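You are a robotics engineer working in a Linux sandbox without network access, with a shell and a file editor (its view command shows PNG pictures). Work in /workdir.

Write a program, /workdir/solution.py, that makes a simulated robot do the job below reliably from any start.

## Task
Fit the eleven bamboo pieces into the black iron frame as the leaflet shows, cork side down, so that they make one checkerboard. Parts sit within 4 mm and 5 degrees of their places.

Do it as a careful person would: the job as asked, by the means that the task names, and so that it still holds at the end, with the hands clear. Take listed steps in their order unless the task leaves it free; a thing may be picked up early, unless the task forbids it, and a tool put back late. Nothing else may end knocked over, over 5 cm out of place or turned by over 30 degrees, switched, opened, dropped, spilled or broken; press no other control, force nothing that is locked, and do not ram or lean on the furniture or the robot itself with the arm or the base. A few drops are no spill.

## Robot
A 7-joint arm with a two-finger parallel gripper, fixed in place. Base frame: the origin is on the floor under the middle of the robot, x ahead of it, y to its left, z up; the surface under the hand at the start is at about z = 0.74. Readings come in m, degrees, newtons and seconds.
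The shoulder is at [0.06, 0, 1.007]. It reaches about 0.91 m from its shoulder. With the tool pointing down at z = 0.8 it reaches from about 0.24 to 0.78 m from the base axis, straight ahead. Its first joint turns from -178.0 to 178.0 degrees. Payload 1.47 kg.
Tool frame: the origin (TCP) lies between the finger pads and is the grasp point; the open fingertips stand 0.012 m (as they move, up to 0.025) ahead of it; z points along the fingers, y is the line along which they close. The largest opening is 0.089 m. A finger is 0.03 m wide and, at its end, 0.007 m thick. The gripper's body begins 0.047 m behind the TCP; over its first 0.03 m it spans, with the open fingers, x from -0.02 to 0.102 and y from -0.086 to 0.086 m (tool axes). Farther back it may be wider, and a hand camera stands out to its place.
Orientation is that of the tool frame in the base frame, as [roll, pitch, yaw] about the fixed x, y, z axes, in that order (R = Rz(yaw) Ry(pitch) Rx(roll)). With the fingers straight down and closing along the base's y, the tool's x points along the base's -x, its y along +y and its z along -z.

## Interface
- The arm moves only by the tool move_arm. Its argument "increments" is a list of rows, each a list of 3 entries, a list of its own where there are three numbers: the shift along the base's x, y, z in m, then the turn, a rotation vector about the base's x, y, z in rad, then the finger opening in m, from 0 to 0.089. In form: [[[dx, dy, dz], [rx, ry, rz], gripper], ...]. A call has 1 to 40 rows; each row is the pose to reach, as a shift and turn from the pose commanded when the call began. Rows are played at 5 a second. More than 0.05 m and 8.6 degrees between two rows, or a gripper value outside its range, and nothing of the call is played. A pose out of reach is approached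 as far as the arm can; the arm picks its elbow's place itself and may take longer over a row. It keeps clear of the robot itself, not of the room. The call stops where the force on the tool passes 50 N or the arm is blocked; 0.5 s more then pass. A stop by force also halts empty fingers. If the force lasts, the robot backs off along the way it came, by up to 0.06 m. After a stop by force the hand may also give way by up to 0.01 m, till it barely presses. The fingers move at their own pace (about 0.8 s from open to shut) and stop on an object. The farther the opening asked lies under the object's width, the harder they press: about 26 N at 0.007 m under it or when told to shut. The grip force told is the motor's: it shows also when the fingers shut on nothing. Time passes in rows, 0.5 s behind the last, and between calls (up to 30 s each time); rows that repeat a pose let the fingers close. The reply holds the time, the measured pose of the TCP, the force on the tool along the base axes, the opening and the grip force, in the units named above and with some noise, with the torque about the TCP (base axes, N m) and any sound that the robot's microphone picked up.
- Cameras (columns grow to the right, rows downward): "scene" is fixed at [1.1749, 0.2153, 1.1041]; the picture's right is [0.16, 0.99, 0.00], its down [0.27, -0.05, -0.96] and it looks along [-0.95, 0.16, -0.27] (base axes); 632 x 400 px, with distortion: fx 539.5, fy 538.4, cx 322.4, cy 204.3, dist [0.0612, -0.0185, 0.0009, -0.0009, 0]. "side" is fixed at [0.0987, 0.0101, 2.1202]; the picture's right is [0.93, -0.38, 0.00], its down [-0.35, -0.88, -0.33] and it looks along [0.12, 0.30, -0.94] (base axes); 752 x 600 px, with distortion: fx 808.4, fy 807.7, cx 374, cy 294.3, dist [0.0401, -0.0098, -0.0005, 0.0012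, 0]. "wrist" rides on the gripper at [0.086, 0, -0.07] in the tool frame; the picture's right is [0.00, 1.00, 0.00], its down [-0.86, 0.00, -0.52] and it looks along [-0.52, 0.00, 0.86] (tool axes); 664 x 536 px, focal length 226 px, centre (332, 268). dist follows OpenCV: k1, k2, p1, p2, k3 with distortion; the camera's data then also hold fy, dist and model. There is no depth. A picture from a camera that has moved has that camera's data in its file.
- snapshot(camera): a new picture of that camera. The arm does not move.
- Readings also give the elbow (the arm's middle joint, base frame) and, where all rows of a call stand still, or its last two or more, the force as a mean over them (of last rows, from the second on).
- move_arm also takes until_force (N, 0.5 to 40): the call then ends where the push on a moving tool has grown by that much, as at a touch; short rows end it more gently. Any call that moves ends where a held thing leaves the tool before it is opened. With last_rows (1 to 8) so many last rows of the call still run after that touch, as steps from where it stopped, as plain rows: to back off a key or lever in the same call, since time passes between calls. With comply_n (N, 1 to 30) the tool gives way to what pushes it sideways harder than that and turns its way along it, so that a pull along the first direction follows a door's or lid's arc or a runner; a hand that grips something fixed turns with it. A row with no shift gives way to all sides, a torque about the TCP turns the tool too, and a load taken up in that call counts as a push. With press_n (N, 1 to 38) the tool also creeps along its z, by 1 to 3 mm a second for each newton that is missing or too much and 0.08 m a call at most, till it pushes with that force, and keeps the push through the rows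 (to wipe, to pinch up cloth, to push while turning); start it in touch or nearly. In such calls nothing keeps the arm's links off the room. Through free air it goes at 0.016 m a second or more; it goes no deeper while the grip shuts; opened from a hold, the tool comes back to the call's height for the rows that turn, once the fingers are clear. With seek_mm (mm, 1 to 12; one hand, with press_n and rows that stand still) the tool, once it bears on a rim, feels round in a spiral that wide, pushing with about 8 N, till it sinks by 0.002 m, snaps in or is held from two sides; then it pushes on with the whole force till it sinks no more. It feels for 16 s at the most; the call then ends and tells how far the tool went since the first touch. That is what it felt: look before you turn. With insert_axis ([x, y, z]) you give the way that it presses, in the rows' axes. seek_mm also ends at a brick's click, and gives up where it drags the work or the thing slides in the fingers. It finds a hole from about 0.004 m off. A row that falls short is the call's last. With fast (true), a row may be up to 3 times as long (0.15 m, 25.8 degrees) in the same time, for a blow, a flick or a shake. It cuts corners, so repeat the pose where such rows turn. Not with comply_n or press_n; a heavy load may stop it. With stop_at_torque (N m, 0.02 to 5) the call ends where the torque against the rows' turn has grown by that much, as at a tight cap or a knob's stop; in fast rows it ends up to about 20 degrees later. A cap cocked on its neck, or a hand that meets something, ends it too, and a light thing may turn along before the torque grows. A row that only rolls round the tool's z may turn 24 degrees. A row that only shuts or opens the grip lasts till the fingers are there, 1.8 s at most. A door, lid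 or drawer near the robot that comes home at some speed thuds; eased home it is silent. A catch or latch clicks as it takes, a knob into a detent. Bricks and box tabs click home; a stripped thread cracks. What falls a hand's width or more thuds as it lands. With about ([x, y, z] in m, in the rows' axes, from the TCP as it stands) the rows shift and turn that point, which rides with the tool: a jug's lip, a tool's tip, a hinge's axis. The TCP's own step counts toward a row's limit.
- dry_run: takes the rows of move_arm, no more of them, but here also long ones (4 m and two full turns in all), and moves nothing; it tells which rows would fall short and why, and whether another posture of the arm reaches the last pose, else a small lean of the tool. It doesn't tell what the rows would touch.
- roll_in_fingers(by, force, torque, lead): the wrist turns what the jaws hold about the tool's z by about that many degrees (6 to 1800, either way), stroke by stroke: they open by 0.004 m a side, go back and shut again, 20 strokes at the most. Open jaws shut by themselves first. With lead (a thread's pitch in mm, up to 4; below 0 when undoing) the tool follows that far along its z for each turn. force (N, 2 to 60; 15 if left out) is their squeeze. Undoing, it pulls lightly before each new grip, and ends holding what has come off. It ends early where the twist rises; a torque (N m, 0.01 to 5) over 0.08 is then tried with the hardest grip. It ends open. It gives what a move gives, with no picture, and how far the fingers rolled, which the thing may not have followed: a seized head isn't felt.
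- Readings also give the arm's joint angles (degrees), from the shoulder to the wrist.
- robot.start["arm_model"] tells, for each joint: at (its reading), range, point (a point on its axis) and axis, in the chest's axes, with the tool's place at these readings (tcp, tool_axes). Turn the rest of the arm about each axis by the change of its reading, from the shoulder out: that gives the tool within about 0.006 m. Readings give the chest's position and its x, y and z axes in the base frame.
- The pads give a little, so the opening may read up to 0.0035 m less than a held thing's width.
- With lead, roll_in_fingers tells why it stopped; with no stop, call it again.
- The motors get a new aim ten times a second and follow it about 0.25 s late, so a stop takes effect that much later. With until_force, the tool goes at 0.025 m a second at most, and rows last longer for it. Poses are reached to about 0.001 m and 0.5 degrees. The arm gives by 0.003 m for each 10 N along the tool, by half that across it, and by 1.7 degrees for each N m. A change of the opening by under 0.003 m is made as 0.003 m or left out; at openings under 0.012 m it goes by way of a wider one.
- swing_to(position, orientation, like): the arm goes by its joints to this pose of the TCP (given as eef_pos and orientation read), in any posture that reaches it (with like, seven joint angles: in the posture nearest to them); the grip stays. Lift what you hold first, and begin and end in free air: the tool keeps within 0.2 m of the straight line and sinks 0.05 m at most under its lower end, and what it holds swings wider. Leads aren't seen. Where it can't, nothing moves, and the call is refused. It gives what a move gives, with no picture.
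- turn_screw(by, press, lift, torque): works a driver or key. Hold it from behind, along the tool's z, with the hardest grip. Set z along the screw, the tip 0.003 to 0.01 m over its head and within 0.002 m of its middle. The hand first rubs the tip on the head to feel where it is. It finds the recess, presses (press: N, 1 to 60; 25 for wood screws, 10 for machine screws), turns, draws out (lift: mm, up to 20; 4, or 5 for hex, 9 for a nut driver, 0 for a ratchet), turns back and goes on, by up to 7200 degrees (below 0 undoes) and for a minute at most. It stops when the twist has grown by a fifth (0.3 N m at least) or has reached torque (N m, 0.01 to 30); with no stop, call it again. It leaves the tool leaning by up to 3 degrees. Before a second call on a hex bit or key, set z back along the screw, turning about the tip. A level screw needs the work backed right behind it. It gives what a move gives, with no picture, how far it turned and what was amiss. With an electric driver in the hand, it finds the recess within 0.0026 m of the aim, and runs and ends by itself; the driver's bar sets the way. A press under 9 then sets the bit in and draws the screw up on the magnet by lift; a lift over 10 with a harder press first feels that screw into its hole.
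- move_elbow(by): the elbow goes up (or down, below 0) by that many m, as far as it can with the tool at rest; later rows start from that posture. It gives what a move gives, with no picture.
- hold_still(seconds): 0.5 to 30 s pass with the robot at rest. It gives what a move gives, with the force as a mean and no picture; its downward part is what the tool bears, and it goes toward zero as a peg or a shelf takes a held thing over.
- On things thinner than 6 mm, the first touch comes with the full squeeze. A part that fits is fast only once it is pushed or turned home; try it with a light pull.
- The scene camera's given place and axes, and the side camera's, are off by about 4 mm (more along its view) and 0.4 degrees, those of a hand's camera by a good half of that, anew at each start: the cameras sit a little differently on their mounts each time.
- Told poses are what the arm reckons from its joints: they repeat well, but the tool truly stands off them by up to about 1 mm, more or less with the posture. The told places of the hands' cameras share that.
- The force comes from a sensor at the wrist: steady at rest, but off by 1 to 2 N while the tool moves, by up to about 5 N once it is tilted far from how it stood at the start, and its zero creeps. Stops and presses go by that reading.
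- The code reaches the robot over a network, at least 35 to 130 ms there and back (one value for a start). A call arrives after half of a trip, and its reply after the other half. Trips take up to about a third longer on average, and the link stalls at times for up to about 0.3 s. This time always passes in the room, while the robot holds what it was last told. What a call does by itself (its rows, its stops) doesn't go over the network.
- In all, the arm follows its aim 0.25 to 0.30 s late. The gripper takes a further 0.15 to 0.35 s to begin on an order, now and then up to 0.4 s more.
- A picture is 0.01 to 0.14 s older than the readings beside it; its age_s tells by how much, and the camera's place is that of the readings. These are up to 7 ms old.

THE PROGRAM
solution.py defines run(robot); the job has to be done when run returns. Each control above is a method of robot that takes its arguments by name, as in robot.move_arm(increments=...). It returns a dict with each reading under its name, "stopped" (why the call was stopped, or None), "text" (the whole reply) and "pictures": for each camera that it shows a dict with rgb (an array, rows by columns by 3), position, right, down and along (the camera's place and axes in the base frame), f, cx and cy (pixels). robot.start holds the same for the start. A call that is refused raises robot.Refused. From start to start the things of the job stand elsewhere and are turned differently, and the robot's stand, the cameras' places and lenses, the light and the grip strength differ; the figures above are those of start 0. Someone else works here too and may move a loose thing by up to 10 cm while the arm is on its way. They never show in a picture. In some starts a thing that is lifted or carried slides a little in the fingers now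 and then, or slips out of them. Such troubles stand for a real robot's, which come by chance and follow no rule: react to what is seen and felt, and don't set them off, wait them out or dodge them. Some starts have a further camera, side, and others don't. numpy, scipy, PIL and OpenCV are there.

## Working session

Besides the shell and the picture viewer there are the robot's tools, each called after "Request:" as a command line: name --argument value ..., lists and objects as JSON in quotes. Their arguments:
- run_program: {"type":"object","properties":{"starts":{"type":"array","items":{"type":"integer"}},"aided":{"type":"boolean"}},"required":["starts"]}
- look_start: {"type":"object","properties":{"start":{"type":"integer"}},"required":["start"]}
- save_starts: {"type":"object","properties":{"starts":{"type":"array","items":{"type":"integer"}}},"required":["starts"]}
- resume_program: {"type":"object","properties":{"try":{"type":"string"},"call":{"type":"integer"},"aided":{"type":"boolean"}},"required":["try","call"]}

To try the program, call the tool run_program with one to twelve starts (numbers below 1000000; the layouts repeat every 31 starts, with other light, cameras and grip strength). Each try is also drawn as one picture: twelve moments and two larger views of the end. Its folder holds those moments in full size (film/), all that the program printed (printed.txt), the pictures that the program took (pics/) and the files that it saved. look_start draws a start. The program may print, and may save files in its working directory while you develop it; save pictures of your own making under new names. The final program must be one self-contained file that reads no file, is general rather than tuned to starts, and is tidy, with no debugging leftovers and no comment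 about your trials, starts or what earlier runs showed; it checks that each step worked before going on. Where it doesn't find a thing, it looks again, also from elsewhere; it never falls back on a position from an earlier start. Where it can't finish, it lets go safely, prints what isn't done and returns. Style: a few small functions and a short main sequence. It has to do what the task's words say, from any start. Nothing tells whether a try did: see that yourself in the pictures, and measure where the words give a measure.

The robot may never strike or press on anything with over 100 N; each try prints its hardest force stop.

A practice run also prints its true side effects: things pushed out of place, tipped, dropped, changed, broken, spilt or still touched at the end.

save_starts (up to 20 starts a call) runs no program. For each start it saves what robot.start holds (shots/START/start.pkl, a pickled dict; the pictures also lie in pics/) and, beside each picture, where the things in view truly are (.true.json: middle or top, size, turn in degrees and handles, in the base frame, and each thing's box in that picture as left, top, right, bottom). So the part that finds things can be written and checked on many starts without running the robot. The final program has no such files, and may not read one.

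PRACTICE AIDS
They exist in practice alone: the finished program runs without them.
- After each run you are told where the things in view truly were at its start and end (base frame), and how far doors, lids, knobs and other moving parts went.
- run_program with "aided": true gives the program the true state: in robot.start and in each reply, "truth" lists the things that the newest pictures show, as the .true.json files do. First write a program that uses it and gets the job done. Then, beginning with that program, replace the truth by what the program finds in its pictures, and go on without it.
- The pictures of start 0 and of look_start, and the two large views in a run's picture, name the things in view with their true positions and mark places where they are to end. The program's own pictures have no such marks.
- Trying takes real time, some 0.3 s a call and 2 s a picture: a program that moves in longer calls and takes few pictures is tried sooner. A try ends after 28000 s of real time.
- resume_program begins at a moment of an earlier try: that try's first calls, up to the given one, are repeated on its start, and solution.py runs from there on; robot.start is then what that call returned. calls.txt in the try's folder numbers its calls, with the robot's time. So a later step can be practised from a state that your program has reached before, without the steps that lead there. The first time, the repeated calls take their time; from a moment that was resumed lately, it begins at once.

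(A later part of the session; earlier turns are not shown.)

```bash
cd /workdir; wc -l dev/core.py; sed -n 1,420p dev/core.py
```

```text
1080 dev/core.py
"""Fits the eleven bamboo pieces into the iron frame, in the leaflet's order.

Things are found by matching their shapes to the pictures, and measured by laying their
outlines on the pictures' edges. Poses are 4 x 4 matrices in the base frame, in m and rad.
"""
from collections import namedtuple
from copy import copy
from dataclasses import dataclass
from itertools import product

import cv2
import numpy as np
from numpy.linalg import inv, norm
from scipy import fft
from scipy.spatial.transform import Rotation

MM, DEG = 0.001, np.pi / 180

# The leaflet's board, with the handle at the top and a dark cell at the top left.
LAYOUT = ("12233444",
          "11223454",
          "61723355",
          "66788A5B",
          "77788ABB",
          "9999AABB")
TABLE = 0.74
PITCH, HEIGHT, INSET, BEVEL = 21 * MM, 20 * MM, 0.25 * MM, 1.2 * MM
FLOOR, RIM, CORNER = 8 * MM, 15.2 * MM, 6 * MM
POCKET, OUTSIDE = np.array([84.6, 63.6]) * MM, np.array([95.4, 74.4]) * MM
LEAFLET_CELL, LEAFLET_SLOPE, LEAFLET_HALF_WIDTH, LEAFLET_TOP = 33 * MM, 60 * DEG, 0.21, 0.265

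SHOULDER = np.array([0.06, 0.0, 1.007])
UPPER_ARM, FOREARM, FOREARM_KINK, WRIST_OFFSET, HAND_LENGTH = 0.2977, 0.3512, 12.75 * DEG, 0.076, 0.247
PAD, WIDEST = 0.03, 0.089
HOVER, CARRY, RELEASE = 0.045, 0.035, 0.008
HAND_CORNERS = np.array([(x, side * y, z) for side in (-1, 1) for x, y, z in (
    (0.104, 0.03, -0.045), (0.11, 0.03, -0.1), (0.025, 0.086, -0.045), (-0.025, 0.086, -0.045),
    (-0.04, 0.06, -0.075), (0.05, 0.05, -0.3), (-0.05, 0.05, -0.3))])

# Tones of blocks; they also number the layers of a picture's evidence.
SEEN, LIGHT, DARK, IRON, WOOD = range(5)

# How far (along its own x, y, z, and about them) a measurement may expect a thing to be off.
FIXED = np.full(6, 1e-7)
LYING = np.array([5 * MM, 5 * MM, 1e-7, 1e-7, 1e-7, 4 * DEG])
NEARBY = np.array([5 * MM, 5 * MM, 0.7 * MM, 0.1 * DEG, 0.1 * DEG, 4 * DEG])
SEATED = np.array([0.5 * MM, 0.5 * MM, 1e-7, 1e-7, 1e-7, 0.7 * DEG])
SETTLING = np.array([2 * MM] * 3 + [2 * DEG] * 3)
FREE = np.array([5 * MM] * 3 + [6 * DEG] * 3)
MOUNT = np.array([3 * MM] * 3 + [0.3 * DEG] * 3)


class Setback(Exception):
    """A step did not work out, and has to be begun anew."""


# ---------------------------------------------------------------- geometry

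def rigid(shift=(0, 0, 0), turn=(0, 0, 0)):
    pose = np.eye(4)
    pose[:3, :3], pose[:3, 3] = Rotation.from_rotvec(turn).as_matrix(), shift
    return pose


def apply(pose, points):
    return points @ pose[:3, :3].T + pose[:3, 3]


def raised(pose, by):
    return rigid((0, 0, by)) @ pose


def difference(start, end):
    """Shift and turn, in the base's axes, that lead from one pose to the other."""
    turn = Rotation.from_matrix(end[:3, :3] @ start[:3, :3].T).as_rotvec()
    return np.r_[end[:3, 3] - start[:3, 3], turn]


def nudged(pose, change):
    moved = rigid(turn=change[3:]) @ pose
    moved[:3, 3] = pose[:3, 3] + change[:3]
    return moved


def heading(pose):
    return np.arctan2(pose[1, 0], pose[0, 0])


def on_table(pose):
    return rigid((*pose[:2, 3], TABLE), (0, 0, heading(pose)))


def close(pose, other, distance, angle):
    change = difference(pose, other)
    return norm(change[:3]) < distance and norm(change[3:]) < angle


def bearing_of(point):
    """The direction in which a point lies from the arm's first axis."""
    return np.arctan2(point[1] - SHOULDER[1], point[0] - SHOULDER[0])


def wrap(angle):
    return (angle + np.pi) % (2 * np.pi) - np.pi


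def box(low, high):
    return np.array(list(product(*zip(low, high))))


# ---------------------------------------------------------------- the things

@dataclass(eq=False)
class Thing:
    """Convex blocks to look for, boxes to keep clear of, and a place on a base that may move."""
    name: str
    blocks: list
    tones: list
    boxes: np.ndarray
    slot: np.ndarray = None
    base: object = None
    place: np.ndarray = None
    last_seen: np.ndarray = None

    @property
    def pose(self):
        return self.place if self.base is None else self.base.pose @ self.place

    def put(self, pose, base=None):
        self.base, self.place = base, pose if base is None else inv(base.pose) @ pose

    def lose(self):
        self.last_seen, self.base, self.place = self.pose, None, None

    def distance(self, points):
        """How far each of the points is outside the thing."""
        local = apply(inv(self.pose), points)[:, None]
        return np.maximum(self.boxes[:, 0] - local, local - self.boxes[:, 1]).max(2).min(1)


def make_piece(mark):
    cells = [(x, -y) for y, row in enumerate(LAYOUT) for x, cell in enumerate(row) if cell == mark]
    middle = (np.min(cells, 0) + np.max(cells, 0)) / 2
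    blocks, boxes = [], []
    for x, y in cells:
        bare = np.array([[(x + side, y) not in cells, (x, y + side) not in cells] for side in (-1, 1)])
        inward = bare * [[1], [-1]]
        sides = ((x, y) - middle + [[-0.5], [0.5]]) * PITCH + inward * INSET
        top = box(*np.c_[sides + inward * BEVEL, (0, HEIGHT)])[1::2]
        blocks.append(np.vstack([box(*np.c_[sides, (0, HEIGHT - BEVEL)]), top]))
        boxes.append(np.c_[sides, (0, HEIGHT)])
    tones = [LIGHT if (x + y) % 2 else DARK for x, y in cells]
    slot = rigid((*(middle - (3.5, -2.5)) * PITCH, FLOOR))
    return Thing(f"piece {int(mark, 16)}", blocks, tones, np.array(boxes), slot)


def make_frame():
    arc = np.array([(quarter * 90 + step * 30) * DEG for quarter in range(4) for step in range(4)])
    centres = np.repeat([[1, 1], [-1, 1], [-1, -1], [1, -1]], 4, axis=0) * (OUTSIDE - CORNER)
    ring = centres + CORNER * np.c_[np.cos(arc), np.sin(arc)]
    slab = np.array([(x, y, z) for x, y in ring for z in (0, RIM)])
    bends = [box((x - 4, y - 4, 8), (x + 4, y + 4, 16)) * MM
             for x, y in ((-27, 76), (-22, 103), (-13, 110), (13, 110), (22, 103), (27, 76))]
    handle = [np.vstack(ends) for ends in zip(bends, bends[1:])]
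    (x, y), (u, v) = OUTSIDE, POCKET
    boxes = [[(-x, -y, 0), (x, y, FLOOR)], [(-0.032, y, 0), (0.032, 0.116, RIM + 2 * MM)],
             [(-x, -y, 0), (-u, y, RIM)], [(u, -y, 0), (x, y, RIM)],
             [(-x, -y, 0), (x, -v, RIM)], [(-x, v, 0), (x, y, RIM)]]
    return Thing("frame", [slab] + handle, [IRON] * 6, np.array(boxes))


def leaflet_distance(leaflet, points, half_width=LEAFLET_HALF_WIDTH):
    """How far the points are from the leaflet, whose pose is that of the middle of its foot."""
    x, y, z = apply(inv(leaflet), points).T
    front = z * np.cos(LEAFLET_SLOPE) - y * np.sin(LEAFLET_SLOPE)
    return np.max([front, abs(x) - half_width, z - LEAFLET_TOP], axis=0)


def fingertip(opening):
    """How far the fingertips stand ahead of the TCP."""
    return np.interp(opening, (0, 0.02, 0.041, 0.062, 0.089), (0.0243, 0.0251, 0.0239, 0.0206, 0.012))


def finger_blocks(opening):
    tip, half = fingertip(opening), opening / 2
    pad = box((-0.016, half - MM, tip - 0.03), (0.016, half + 0.009, tip + MM))
    knuckle = box((-0.018, half - MM, tip - 0.06), (0.018, half + 0.019, tip - 0.033))
    root = box((-0.02, 0.7 * half + 0.005, -0.06), (0.016, 0.4 * half + 0.052, -0.045))
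    return [np.vstack(ends) * (1, side, 1) for ends in ((pad, knuckle), (knuckle, root)) for side in (-1, 1)]


# ---------------------------------------------------------------- pictures

def fill(image, points, value):
    cv2.fillConvexPoly(image, cv2.convexHull(np.round(points * 16).astype(np.int32)), value, shift=4)


def peek(image, points):
    columns, rows = np.round(points).astype(int).T
    return image[rows.clip(0, image.shape[0] - 1), columns.clip(0, image.shape[1] - 1)]


def evidence(rgb, seen):
    """Per pixel, from 0 to 1: seen, light cell, dark cell, far darker than the table, any cell."""
    level = np.log(cv2.GaussianBlur(rgb, (0, 0), 0.8) + 3)
    pixels = level[seen][::7]
    whiteness = pixels.min(1)
    level -= np.median(pixels[whiteness >= np.percentile(whiteness, 80)], axis=0)
    warm, red = level[..., 0] - level[..., 2], level[..., 0] - level[..., 1]
    wood = np.clip(0.5 + (red + 0.04 * warm - 0.11) / 0.06, 0, 1)
    light = np.clip(0.5 + (0.228 * warm - red + 0.076) / 0.05, 0, 1)
    dim = np.maximum(np.clip((-level.min(2) - 0.6) / 0.5, 0, 1), wood)
    return [np.float32(layer * seen) for layer in (1, wood * light, wood * (1 - light), dim, wood)]


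class View:
    """A picture with its camera's pose; the hand's own camera has the hand blanked out."""

    def __init__(self, picture, arm=None):
        self.rgb = np.float32(picture["rgb"])
        self.focal, self.centre = picture["f"], np.array([picture["cx"], picture["cy"]]) - 0.5
        self.told = self.pose = np.eye(4)
        self.told[:3] = np.column_stack([picture[key] for key in ("right", "down", "along", "position")])
        seen = np.ones(self.rgb.shape[:2], np.uint8)
        if arm:
            self.pose = self.told @ arm.mount_error
            for block in finger_blocks(arm.state["grip_width"]):
                fill(seen, self.project(apply(arm.pose, block)), 0)
            seen[int(self.project(apply(arm.pose, np.array([0.021, 0, -0.045])))[1]):] = 0
        self.layers = evidence(self.rgb, seen > 0)

    def project(self, points):
        local = (points - self.pose[:3, 3]) @ self.pose[:3, :3]
        pixels = self.centre + self.focal * local[..., :2] / np.maximum(local[..., 2:], 1e-4)
        return pixels.clip(-9999, 9999)

    def without(self, things):
        """A copy of the view in which the cells that the things account for are faded out."""
        tones = np.zeros(self.rgb.shape[:2], np.uint8)
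        for _, corners, tone in stack(self, things):
            fill(tones, self.project(corners), tone)
        known = sum(cv2.dilate(np.float32(tones == tone), None) * self.layers[tone] for tone in (LIGHT, DARK))
        bare = copy(self)
        bare.layers = [layer * (1 - 0.88 * known) for layer in self.layers]
        return bare

    def shows(self, point):
        return self.from_above(point, 3, 0.01)[SEEN].mean()

    def from_above(self, middle, half, grain):
        """The layers of evidence, laid on a level grid round a point."""
        ticks = np.arange(-half, half + 1) * grain
        points = np.dstack(np.meshgrid(ticks, ticks, [0])) + middle
        pixels = np.float32(self.project(points))
        return [cv2.remap(layer, pixels, None, cv2.INTER_LINEAR) for layer in self.layers]


def overlap(layer, masks):
    """The layer's sum under each mask, for every shift that keeps the mask inside it."""
    size, shifts = (fft.next_fast_len(len(layer)),) * 2, len(layer) - masks.shape[1] + 1
    spectrum = fft.rfft2(layer, size) * fft.rfft2(np.float32(masks), size).conj()
    return fft.irfft2(spectrum, size)[:, :shifts, :shifts]


def stamps(thing, poses, eye, middle, grain, border):
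    """For each pose, the thing's tones as they look from the eye, cast on the level of middle."""
    blocks = [np.array([apply(pose, block) for pose in poses]) for block in thing.blocks]
    cast = [(eye - middle + (block - eye) * (middle[2] - eye[2]) / (block[..., 2:] - eye[2]))[..., :2] / grain
            for block in blocks]
    cast = [points - 0.35 * np.sign(points - points.mean(1, keepdims=True)) for points in cast]
    half = int(min(max(abs(points).max() for points in cast), 0.25 / grain)) + border + 1
    tones = np.zeros((len(poses), 2 * half + 1, 2 * half + 1), np.uint8)
    far_to_near = np.argsort([-norm(block.mean(1) - eye, axis=1) for block in blocks], axis=0).T
    for n, order in enumerate(far_to_near):
        for k in order:
            fill(tones[n], cast[k][n] + half, thing.tones[k])
    return tones


def match(views, thing, poses, span, grain):
    """The best of the poses, shifted by up to span, and how well it explains the pictures (0 to 1)."""
    middle = poses[0][:3, 3] + (0, 0, 0.012)
    margin, border = int(span / grain), round(0.008 / grain)
    any_tone, weight = (IRON, 3) if IRON in thing.tones else (WOOD, 1)
    hits = np.zeros((len(poses), 2 * margin + 1, 2 * margin + 1), np.float32)
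    area = hits + (PITCH / grain) ** 2 / 2
    for view in views:
        tones = stamps(thing, poses, view.pose[:3, 3], middle, grain, border)
        layers = view.from_above(middle, tones.shape[1] // 2 + margin, grain)
        around = np.array([cv2.dilate(stamp, None, iterations=border) > 0 for stamp in tones]) & (tones == 0)
        hits += sum(overlap(layers[tone], tones == tone) for tone in set(thing.tones))
        area += overlap(layers[SEEN], tones > 0) + weight * overlap(layers[any_tone], around)
    share = hits / area
    n, row, column = np.unravel_index(share.argmax(), share.shape)
    return rigid(((column - margin) * grain, (row - margin) * grain, 0)) @ poses[n], share.max()


def spun(pose, by=np.pi, step=7.5 * DEG):
    """The pose turned about the vertical in steps, up to an angle either way."""
    return [nudged(pose, (0, 0, 0, 0, 0, angle)) for angle in np.arange(-by, by + 1e-6, step)]


def stack(view, things):
    """The things' blocks before the camera, in the order in which they cover one another."""
    def cover(block):
        middle = block[1].mean(0)
        return block[2] != IRON, round((middle[2] - TABLE) / HEIGHT - 0.7), -norm(middle - view.pose[:3, 3])
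    blocks = [(n, apply(thing.pose, block), tone) for n, thing in enumerate(things)
              for block, tone in zip(thing.blocks, thing.tones)]
    return sorted((block for block in blocks if apply(inv(view.pose), block[1])[:, 2].min() > 0.01), key=cover)


def outline(view, things):
    """Points on the visible edges between tones, with their outward normals, things and tones."""
    blocks = stack(view, things)
    ranks = np.zeros(view.rgb.shape[:2], np.uint8)
    rows = [np.zeros((0, 8))]
    for rank, (owner, corners, tone) in enumerate(blocks, 1):
        pixels = view.project(corners)
        fill(ranks, pixels, rank)
        hull = cv2.convexHull(np.float32(pixels), returnPoints=False)[:, 0]
        for a, b in zip(hull, np.roll(hull, -1)):
            length = norm(pixels[b] - pixels[a])
            if length > 9 and (tone != IRON or len(corners) > 16):
                shares = np.linspace(3 / length, 1 - 3 / length, min(int(length / 5), 60) + 2)[1:-1, None]
                normal = (pixels[b] - pixels[a])[::-1] * (1, -1) / length
                points = corners[a] + shares * (corners[b] - corners[a])
                rows.append(np.c_[points, np.tile((*normal, rank, owner, tone), (len(points), 1))])
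    rows = np.vstack(rows)
    points, normals, (rank, owner, tone) = rows[:, :3], rows[:, 3:5], rows[:, 5:].astype(int).T
    ranks[view.layers[SEEN] == 0] = ranks[:3] = ranks[:, :3] = ranks[:, -3:] = 255
    inside, outside, beyond = (peek(ranks, view.project(points) + step * normals) for step in (-2.5, 2, 4))
    owners, tones = np.array([(-1, 0)] + [block[::2] for block in blocks] + [(-1, 0)] * 255).T
    low = points[:, 2] - np.array([thing.pose[2, 3] for thing in things])[owner] < 8 * MM
    keep = (inside == rank) & (outside < rank) & (outside == beyond) & (tones[outside] != tone)
    keep &= ~low | (tone == IRON)
    seam = np.isin(tones[outside], (LIGHT, DARK))
    trust = np.select([owners[outside] == owner, low | seam, tone == IRON], [1.5, 0.08, 1], 0.4)
    return points[keep], normals[keep], owner[keep], tone[keep], trust[keep]


def edge_offsets(view, pixels, normals, reach):
    """How far along each normal the nearest clear step in colour lies, and how clear it is."""
    across = np.arange(-reach - 2.5, reach + 2.6, 0.5)
    lines = pixels[:, None] + across[:, None] * normals[:, None]
    along = (normals[:, ::-1] * (1, -1))[:, None]
    colour = np.mean([cv2.remap(view.rgb, np.float32(lines + step * along), None, cv2.INTER_LINEAR)
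                      for step in range(-2, 3)], axis=0)

    def slope(values):
        return values[:, 4:] - values[:, :-4] + 2 * (values[:, 3:-1] - values[:, 1:-3])
    steep = norm(slope(colour ** 2.1), axis=2)
    before, here, after = steep[:, :-2], steep[:, 1:-1], steep[:, 2:]
    contrast = norm(slope(colour) / (colour[:, 2:-2] + 10), axis=2)[:, 1:-1]
    merit = contrast * (here >= before) * (here > after) / (1 + (across[3:-3] / reach) ** 2)
    offsets = across[3:-3] + 0.25 * (before - after) / np.minimum(before - 2 * here + after, -1e-6)
    best = np.arange(len(pixels)), merit.argmax(1)
    return np.where(merit[best] > 0, offsets[best], reach), np.minimum(merit[best], 1)


def edge_equations(view, things, reach):
    """Offsets of the edges from the outlines, and how they change as things and camera move."""
    points, normals, owner, tone, trust = outline(view, things)
    if not len(points):
        return None
    pixels = view.project(points)
    offsets, clear = edge_offsets(view, pixels, normals, reach)
    pull = np.stack([((view.project(points + step) - pixels) * normals).sum(1) for step in np.eye(3) * 1e-5], 1) * 1e5
    rates = np.zeros((len(points), len(things) + 1, 6))
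    for n, mover in enumerate(things + [view]):
        sense = np.array([-1 if mover is view else mover in (thing, thing.base) for thing in things])[owner, None]
        axes, origin = mover.pose[:3, :3], mover.pose[:3, 3]
        rates[:, n] = sense * np.c_[pull @ axes, np.cross(points - origin, pull) @ axes]
    filled = (tone == IRON) | (peek(view.layers[WOOD], pixels - 2.5 * normals) > 0.3)
    own = abs(rates[np.arange(len(points)), owner])
    groups = 2 * owner + (own[:, 0] > own[:, 1])
    return rates.reshape(len(points), -1), offsets, trust, clear, groups, filled & (clear > 0.3)


def refine(views, play, camera_play=FIXED, reaches=(6, 4, 2, 1.5)):
    """Moves the things, within their play, till their outlines lie on the edges in the pictures.

    Returns for each thing the share of its edges that do so, of those that run lengthwise
    or of those that run across, whichever is less.
    """
    things = list(play)
    stiffness = np.concatenate([*play.values(), camera_play]) ** -2.0
    moved = np.zeros(len(stiffness))
    for reach in reaches:
        equations = [found for view in views if (found := edge_equations(view, things, reach))]
        if not equations:
            return dict.fromkeys(things, 0.0)
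        rates, offsets, trust, clear, groups, plausible = map(np.concatenate, zip(*equations))
        step = np.zeros(len(stiffness))
        for scale in reach * np.array([1, 0.5, 0.3, 0.2]):
            weights = trust * clear ** 2 / (1 + ((offsets - rates @ step) / scale) ** 2)
            step = np.linalg.solve((rates.T * weights) @ rates + np.diag(stiffness),
                                   rates.T @ (weights * offsets) - stiffness * moved)
        moved += step
        for thing, change in zip(things, step.reshape(-1, 6)):
            thing.place = thing.place @ rigid(change[:3], change[3:])
        for view in views:
            view.pose = view.pose @ rigid(step[-6:-3], step[-3:])
    on_edge = plausible & (abs(offsets - rates @ step) < 0.8)
    hits, counts = (np.bincount(groups, np.sqrt(trust) * part, 2 * len(things)) for part in (on_edge, 1))
    return dict(zip(things, ((hits + 0.4) / (counts + 1.6)).reshape(-1, 2).min(1)))


def best_fit(views, thing, poses, plays, camera_play=FIXED):
    """Refines the thing from each of the poses, leaves it at the best fit, and returns that share."""
    fits = []
    for pose in poses:
        thing.put(pose, thing.base)
        fits.append((refine([copy(view) for view in views], plays, camera_play)[thing], thing.pose))
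    share, pose = max(fits, key=lambda fit: fit[0])
    thing.put(pose, thing.base)
    return share


def find_frame(views, frame, near, span, turn):
```

```bash
cd /workdir; sed -n 420,760p dev/core.py
```

```text
def find_frame(views, frame, near, span, turn):
    pose, _ = match(views, frame, spun(near, turn), span, 5 * MM)
    return match(views, frame, spun(pose, 6 * DEG, 1.5 * DEG), 8 * MM, 2 * MM)[0]


def handle_side(views, frame):
    """The frame's pose or the opposite one, whichever has its handle on something dark."""
    def darkness(pose):
        points = apply(pose, np.mean(frame.blocks[1:], axis=1))
        return sum(peek(view.layers[IRON] - view.layers[WOOD], view.project(points)).sum() for view in views)
    return max(frame.pose, frame.pose @ rigid(turn=(0, 0, np.pi)), key=darkness)


def wood_spots(views, middle, span):
    """Places where the pictures show a piece-sized patch of wood."""
    grain = 4 * MM
    half = int(span / grain)
    layers = np.sum([view.from_above((*middle, TABLE + HEIGHT / 2), half, grain) for view in views], axis=0)
    wood = layers[WOOD] / np.maximum(layers[SEEN], 1)
    patch = cv2.GaussianBlur(wood, (0, 0), 0.018 / grain)
    peaks = (patch == cv2.dilate(patch, None, iterations=6)) & (patch > 0.25) & (cv2.blur(wood, (41, 41)) < 0.5)
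    return (np.argwhere(peaks)[:, ::-1] - half) * grain + middle


def find_pieces(views, pieces, spots):
    """Puts the pieces on the spots that suit them best, and returns those that got a place."""
    offers = []
    for spot in spots:
        def hindrance(view):
            return norm(view.pose[:2, 3] - spot) - view.shows((*spot, TABLE))
        clearest = sorted(views, key=hindrance)[:2]
        for piece in pieces:
            pose, share = match(clearest[:1], piece, spun(rigid((*spot, TABLE)), step=10 * DEG), 0.02, 2.5 * MM)
            if share > 0.55:
                offers.append((*match(clearest, piece, spun(pose, 6 * DEG, 3 * DEG), 5 * MM, 1.5 * MM), piece))
    found = []
    for pose, share, piece in sorted(offers, key=lambda offer: -offer[1]):
        middles = apply(pose, piece.boxes.mean(1))
        if share > 0.6 and piece not in found and all(other.distance(middles).min() > 0 for other in found):
            piece.put(pose)
            found.append(piece)
    return found


def fallen_poses(views, piece, spots):
    """The likeliest poses of a piece that may lie aslant, on its side or on top of other things."""
    offers = []
    for turn in np.array([(0, 0, 0), (1, 0, 0), (-1, 0, 0), (0, 1, 0), (0, -1, 0)]) * np.pi / 2:
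        face = rigid(turn=turn)
        corners = apply(face, np.vstack(piece.blocks))
        foot = np.r_[corners[:, :2].mean(0), corners[:, 2].min()]
        for spot, up in product(spots, (0, 0.014, 0.028) if np.ptp(corners[:, 2]) < 0.045 else ()):
            poses = [pose @ rigid(-foot) @ face for pose in spun(rigid((*spot, TABLE + up)), step=12 * DEG)]
            offers.append(match(views, piece, poses, 0.035, 2.5 * MM))
    steps = np.vstack([np.zeros(6), np.eye(6)[2:], -np.eye(6)[2:]]) * (0, 0, 0.03, 1, 1, 0.6)
    for pose, _ in sorted(offers, key=lambda offer: -offer[1])[:5]:
        for size in np.array([12, 12, 12, 8, 8, 8, 4, 4, 4]) * DEG:
            pose, share = match(views, piece, [nudged(pose, size * step) for step in steps], 8 * MM, 1.5 * MM)
        if share > 0.5:
            yield pose


def find_leaflet(views, middle):
    """Pose of the middle of the leaflet's foot, from the board that is printed on it."""
    grain, half, rim = 6 * MM, 85, 40
    slant = 0.027 + (5.5 - np.arange(6)) * LEAFLET_CELL
    across = (np.arange(8) - 5) * LEAFLET_CELL
    contrasts = [sum(layers[LIGHT] - layers[DARK] for layers in (
        view.from_above((*middle, TABLE + up * np.sin(LEAFLET_SLOPE)), half + rim, grain) for view in views))
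        for up in slant]
    contrasts = [cv2.GaussianBlur(contrast, (0, 0), 1.5) for contrast in contrasts]
    best, leaflet = 0, None
    for turned in spun(np.eye(4), step=2 * DEG):
        score = 0
        for row, column in product(range(6), range(8)):
            cell = apply(turned, np.array([across[column], slant[row] * np.cos(LEAFLET_SLOPE), 0]))
            x, y = np.round(cell[:2] / grain).astype(int) + rim
            score += contrasts[row][y:y + 2 * half + 1, x:x + 2 * half + 1] * (1 if (row + column) % 2 else -1)
        if score.max() > best:
            best, (row, column) = score.max(), np.unravel_index(score.argmax(), score.shape)
            leaflet = rigid((*(middle + (np.array([column, row]) - half) * grain), TABLE)) @ turned
    return leaflet if best > 20 else None


# ---------------------------------------------------------------- the arm

def hand_pose(position, yaw, lean=0.0, roll=0.0):
    """Fingers down, the camera on the side of yaw, the fingertips tilted toward that side by lean."""
    return rigid(position, Rotation.from_euler("ZXY", (yaw, np.pi + roll, lean)).as_rotvec())


def posture(pose):
    """The distance from shoulder to wrist, the wrist's bend and the hand's twist, for a pose."""
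    x, y, along = (pose[:3, 3] - SHOULDER) @ pose[:3, :3] - (0, 0, HAND_LENGTH)
    across = np.hypot(x, y) - WRIST_OFFSET
    stretch = np.hypot(across, along)
    cosine = (FOREARM ** 2 + stretch ** 2 - UPPER_ARM ** 2) / (2 * FOREARM * stretch)
    bend = np.arctan2(across, along) - np.arccos(np.clip(cosine, -1, 1)) - FOREARM_KINK
    return stretch, bend, -np.arctan2(y, x)


def to_polar(pose):
    """Radius, bearing, height, turn, lean and roll of the hand, about the arm's first axis."""
    yaw, roll, lean = Rotation.from_matrix(pose[:3, :3] * (1, -1, -1)).as_euler("ZXY")
    radius, bearing, twist = norm(pose[:2, 3] - SHOULDER[:2]), bearing_of(pose[:, 3]), posture(pose)[2]
    return np.array([radius, bearing, pose[2, 3], wrap(yaw - bearing + twist) - twist, -lean, roll])


def from_polar(radius, bearing, height, turn=0.0, lean=0.0, roll=0.0):
    x, y = SHOULDER[:2] + radius * np.array([np.cos(bearing), np.sin(bearing)])
    return hand_pose((x, y, height), bearing + turn, lean, roll)


def margins(pose, leaflet):
    """Room left for reach, wrist, leaflet and table: ample from 1 up, and none at 0."""
    stretch, bend, twist = posture(pose)
    corners = apply(pose, HAND_CORNERS)
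    clear = 1.0 if leaflet is None else leaflet_distance(leaflet, corners).min()
    return np.array([(UPPER_ARM + FOREARM - 0.009 - stretch) / 0.02, (bend + 15 * DEG) / (30 * DEG),
                     (164 * DEG - abs(twist)) / (15 * DEG), (clear - 0.014) / 0.02,
                     (corners[:, 2].min() - TABLE - 0.025) / 0.01])


def strain(pose, leaflet):
    """What a pose of the hand costs; other leaflets may stand in a row with this one."""
    left = margins(pose, leaflet)
    row = 1.0 if leaflet is None else leaflet_distance(leaflet, apply(pose, HAND_CORNERS), half_width=1.0).min()
    return np.inf if left.min() < 0 else np.maximum(1 - left, 0).sum() + np.clip(1 - row / 0.03, 0, 3)


def route(start, end, leaflet):
    """Poses from start to end, round the arm's first axis, drawn back as far as the way needs it."""
    first, last = to_polar(start), to_polar(end)
    enough = min(0, margins(start, leaflet).min(), margins(end, leaflet).min()) - 0.2
    ways = []
    for limit in (1.0, 0.75, 0.7, 0.65, 0.6, 0.55, 0.5, 0.45, 0.4):
        corners = [first, np.r_[min(first[0], limit), first[1:]], np.r_[min(last[0], limit), last[1:]], last]
        poses = []
        for a, b in zip(corners, corners[1:]):
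            radius, bearing, height, turn, lean, roll = b - a
            count = max(norm((radius, bearing * max(a[0], b[0]), height)) / 0.035,
                        norm((bearing + turn, lean, roll)) / (7.5 * DEG))
            poses += [from_polar(*polar) for polar in np.linspace(a, b, int(np.ceil(count)) + 1)[1:]]
        ways.append((min([enough] + [margins(pose, leaflet).min() for pose in poses]), poses + [end]))
        if ways[-1][0] == enough:
            break
    return max(ways, key=lambda way: way[0])[1]


def backed_off(hand, by):
    """The pose from which the fingers come down along their pads' faces."""
    closing = hand[:3, 1]
    return rigid(by * ((0, 0, 1) - closing * closing[2])) @ hand


class Arm:
    """The robot, with its last readings and the error of its hand camera's told place."""

    def __init__(self, robot):
        self.robot, self.state = robot, robot.start
        self.opening, self.mount_error = WIDEST, np.eye(4)

    @property
    def pose(self):
        turn = Rotation.from_euler("xyz", self.state["orientation"], degrees=True)
        return rigid(self.state["eef_pos"], turn.as_rotvec())

    @property
    def holding(self):
        return self.state["grip_force"] > 8 and self.state["grip_width"] > self.opening + 4 * MM

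    def look(self):
        return View(self.robot.snapshot(camera="wrist")["pictures"]["wrist"], self)

    def play(self, changes, **options):
        """Plays rows of shift and turn, and tells whether they ran to their end."""
        rows = [[*np.round(change, 4).reshape(2, 3).tolist(), float(self.opening)] for change in changes]
        self.state = self.robot.move_arm(increments=rows, **options)
        return not self.state["stopped"]

    def follow(self, poses):
        for first in range(0, len(poses), 22):
            start, part = self.pose, poses[first:first + 22]
            if not self.play([difference(start, pose) for pose in part]):
                raise Setback(self.state["stopped"])
            if not close(self.pose, part[-1], 8 * MM, 4 * DEG):
                raise Setback("the arm fell short")

    def rise(self, by):
        if not self.play(np.linspace(0, (0, 0, by, 0, 0, 0), int(by / 0.02) + 2)[1:]):
            raise Setback(self.state["stopped"])

    def feel_toward(self, goal, force, step=2 * MM):
        """Goes straight toward a pose until a touch, and tells how much higher it has stayed."""
        shift = goal[:3, 3] - self.pose[:3, 3]
        self.play(np.linspace(0, (*shift, 0, 0, 0), min(int(norm(shift) / step), 38) + 2)[1:], until_force=force)
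        return self.pose[2, 3] - goal[2, 3]

    def lower(self, by, force, step=2 * MM):
        return self.feel_toward(raised(self.pose, -by), force, step)

    def set_fingers(self, opening):
        self.opening = np.clip(opening, 0, WIDEST)
        self.play(np.zeros((3, 6)))
        return self.state["grip_width"]

    def settle(self, goal):
        """Homes in on a pose more finely than the arm's smallest step, by coming at it anew."""
        tolerance = np.array([0.22 * MM, 0.22 * MM, 1.5 * MM, 0.35 * DEG, 0.35 * DEG, 0.18 * DEG])
        jog = np.array([3 * MM, 3 * MM, 3 * MM, 1.5 * DEG, 1.5 * DEG, 1.5 * DEG])
        for attempt in range(10):
            error = difference(self.pose, goal)
            off = abs(error) > tolerance * (1 + attempt / 15)
            if not off.any():
                return
            error = off * np.where(abs(error) > 4 * tolerance, error, error / 2)
            if not self.play([error + off * jog, error, error]):
                raise Setback(self.state["stopped"])

    def raise_elbow(self):
        """Swings the arm into its upright posture, with the camera on the outer side."""
        radius, bearing, height = to_polar(self.pose)[:3]
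        pose = from_polar(np.clip(radius, 0.4, 0.5), bearing, max(height, 1.0))
        angles = Rotation.from_matrix(pose[:3, :3]).as_euler("xyz", degrees=True)
        self.state = self.robot.swing_to(position=pose[:3, 3].tolist(), orientation=angles.tolist(),
                                         like=[bearing / DEG, -5, 0, 120, 0, 70, 0])


# ---------------------------------------------------------------- choosing grips

Grip = namedtuple("Grip", "pose width cost")
Plan = namedtuple("Plan", "cost grip approach opening goal", defaults=[None] * 4)


def pad_spans(lean, depth):
    """Along a leaning pad: where it comes near the piece's top, where it bears, and its lowest height."""
    x, z = np.meshgrid(np.linspace(-PAD / 2, PAD / 2, 31), np.linspace(-0.03, 0, 31))
    along, _, up = apply(hand_pose((0, 0, 0), 0, lean), np.c_[x.ravel(), 0 * x.ravel(), z.ravel()]).T
    spans = [along[up < up.min() + depth - below] for below in (-MM, 2.5 * MM)]
    near, bearing = (np.array([span.min(), span.max()]) for span in spans)
    return near + (-2.5 * MM, 2.5 * MM), bearing + (MM, -MM), up.min()


def walls(cells, near, bearing):
    """The outermost walls between the pads, and the stretch over which the pads face each other on them."""
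    between = cells[(cells[:, 1, 0] > near[0]) & (cells[:, 0, 0] < near[1])]
    if not len(between):
        return None
    sides = between[:, 0, 1].min(), between[:, 1, 1].max()
    start, end = bearing
    for n, side in enumerate(sides):
        wall = between[abs(between[:, n, 1] - side) < MM][:, :, 0].clip(*bearing)
        wall = wall[wall[:, 1] > wall[:, 0] + MM]
        start, end = max(start, wall.min(initial=1)), min(end, wall.max(initial=-1))
    return (*sides, start, end) if end - start > 6 * MM and sides[1] - sides[0] < WIDEST - 4 * MM else None


def grips(piece, lean, depth):
    """The best grips from above on each side of the piece, as poses of the hand in the piece's axes."""
    near, bearing, lowest = pad_spans(lean, depth)
    for quarter in range(4):
        basis = rigid(turn=(0, 0, quarter * np.pi / 2))
        cells = np.sort(piece.boxes @ basis[:3, :3], axis=1)
        middle, options = cells.mean((0, 1)), []
        for x in np.arange(-0.06, 0.06, 1.5 * MM):
            if found := walls(cells, near + x, bearing + x):
                left, right, start, end = found
                cost = (3 * max(1 - (end - start) / 0.018, 0) + abs((start + end) / 2 - middle[0]) / 0.02
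                        + ((right - left) / 0.05) ** 2 + abs(lean) / (15 * DEG))
                tip = hand_pose((x, (left + right) / 2, HEIGHT - depth - lowest), 0, lean)
                options.append((x, Grip(basis @ tip @ rigid((0, 0, -fingertip(right - left))), right - left, cost)))
        while options:
            best_x, best = min(options, key=lambda option: option[1].cost)
            options = [option for option in options if abs(option[0] - best_x) > 0.012]
            yield best


def finger_points(pose, width, opening):
    """Points of the space that the fingers' ends sweep between a grip and an opening."""
    tip = fingertip(width)
    sideways = np.linspace(width / 2 + MM, opening / 2 + 0.009, 3)
    points = product(np.linspace(-0.017, 0.017, 4), np.r_[-sideways, sideways], (tip, tip - 0.01, tip - 0.02))
    return apply(pose, np.array(list(points)))


def room(things, points):
    return min([thing.distance(points).min() for thing in things], default=1.0)


class Work:
    """The arm and all that is known about the things."""

    def __init__(self, robot):
        self.arm, self.frame, self.leaflet = Arm(robot), make_frame(), None
        self.pieces = [make_piece(mark) for mark in "123456789AB"]
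        self.table_points, self.misses, self.frame_in_doubt = [], [], False

    @property
    def missing(self):
        return [piece for piece in self.pieces if piece.place is None]

    def pieces_on(self, base):
        return [piece for piece in self.pieces if piece.place is not None and piece.base is base]

    def things(self, but=None):
        return [thing for thing in [self.frame] + self.pieces if thing.place is not None and thing is not but]

    def slot(self, piece):
        return self.frame.pose @ piece.slot

    def travel(self, pose):
        self.arm.follow(route(self.arm.pose, pose, self.leaflet))

    def cost(self, hand):
        """What it costs to come down to a pose of the hand, more where that has gone wrong before."""
        misses = sum(close(hand, miss, 0.015, 20 * DEG) for miss in self.misses)
        return (strain(hand, self.leaflet) + strain(backed_off(hand, HOVER), self.leaflet)) / 2 + 2 * misses


def taking(work, piece, pose, grip, skew=0.0):
    """The plan for a grip on the piece lying at a pose; a skewed hand turns the piece as it shuts."""
    tip = apply(grip.pose, np.array([0, 0, fingertip(grip.width)]))
    approach = rigid(tip, (0, 0, skew)) @ rigid(-tip) @ grip.pose
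    hand = pose @ approach
    cost = grip.cost + work.cost(hand)
    if cost < np.inf and abs(hand[2, 1]) < 0.7:
        for extra, spare in enumerate((0.016, 0.008)):
            opening = min(grip.width + spare + 0.06 * abs(skew), WIDEST)
            points = finger_points(hand, grip.width, opening)
            if points[:, 2].min() > TABLE + MM and room(work.things(but=piece), points) > MM:
                if not skew or room([piece], finger_points(piece.pose @ approach, opening, opening)) > 3 * MM:
                    return Plan(cost + 2 * extra + 6 * abs(skew), grip, approach, opening)
    return Plan(np.inf)


def cheapest(plans):
    return min(plans, key=lambda plan: plan.cost, default=Plan(np.inf))


def release_height(work, piece, hand, width, margin):
    """How far above its place the hand has to let go, for the fingers to stay clear of all else."""
```

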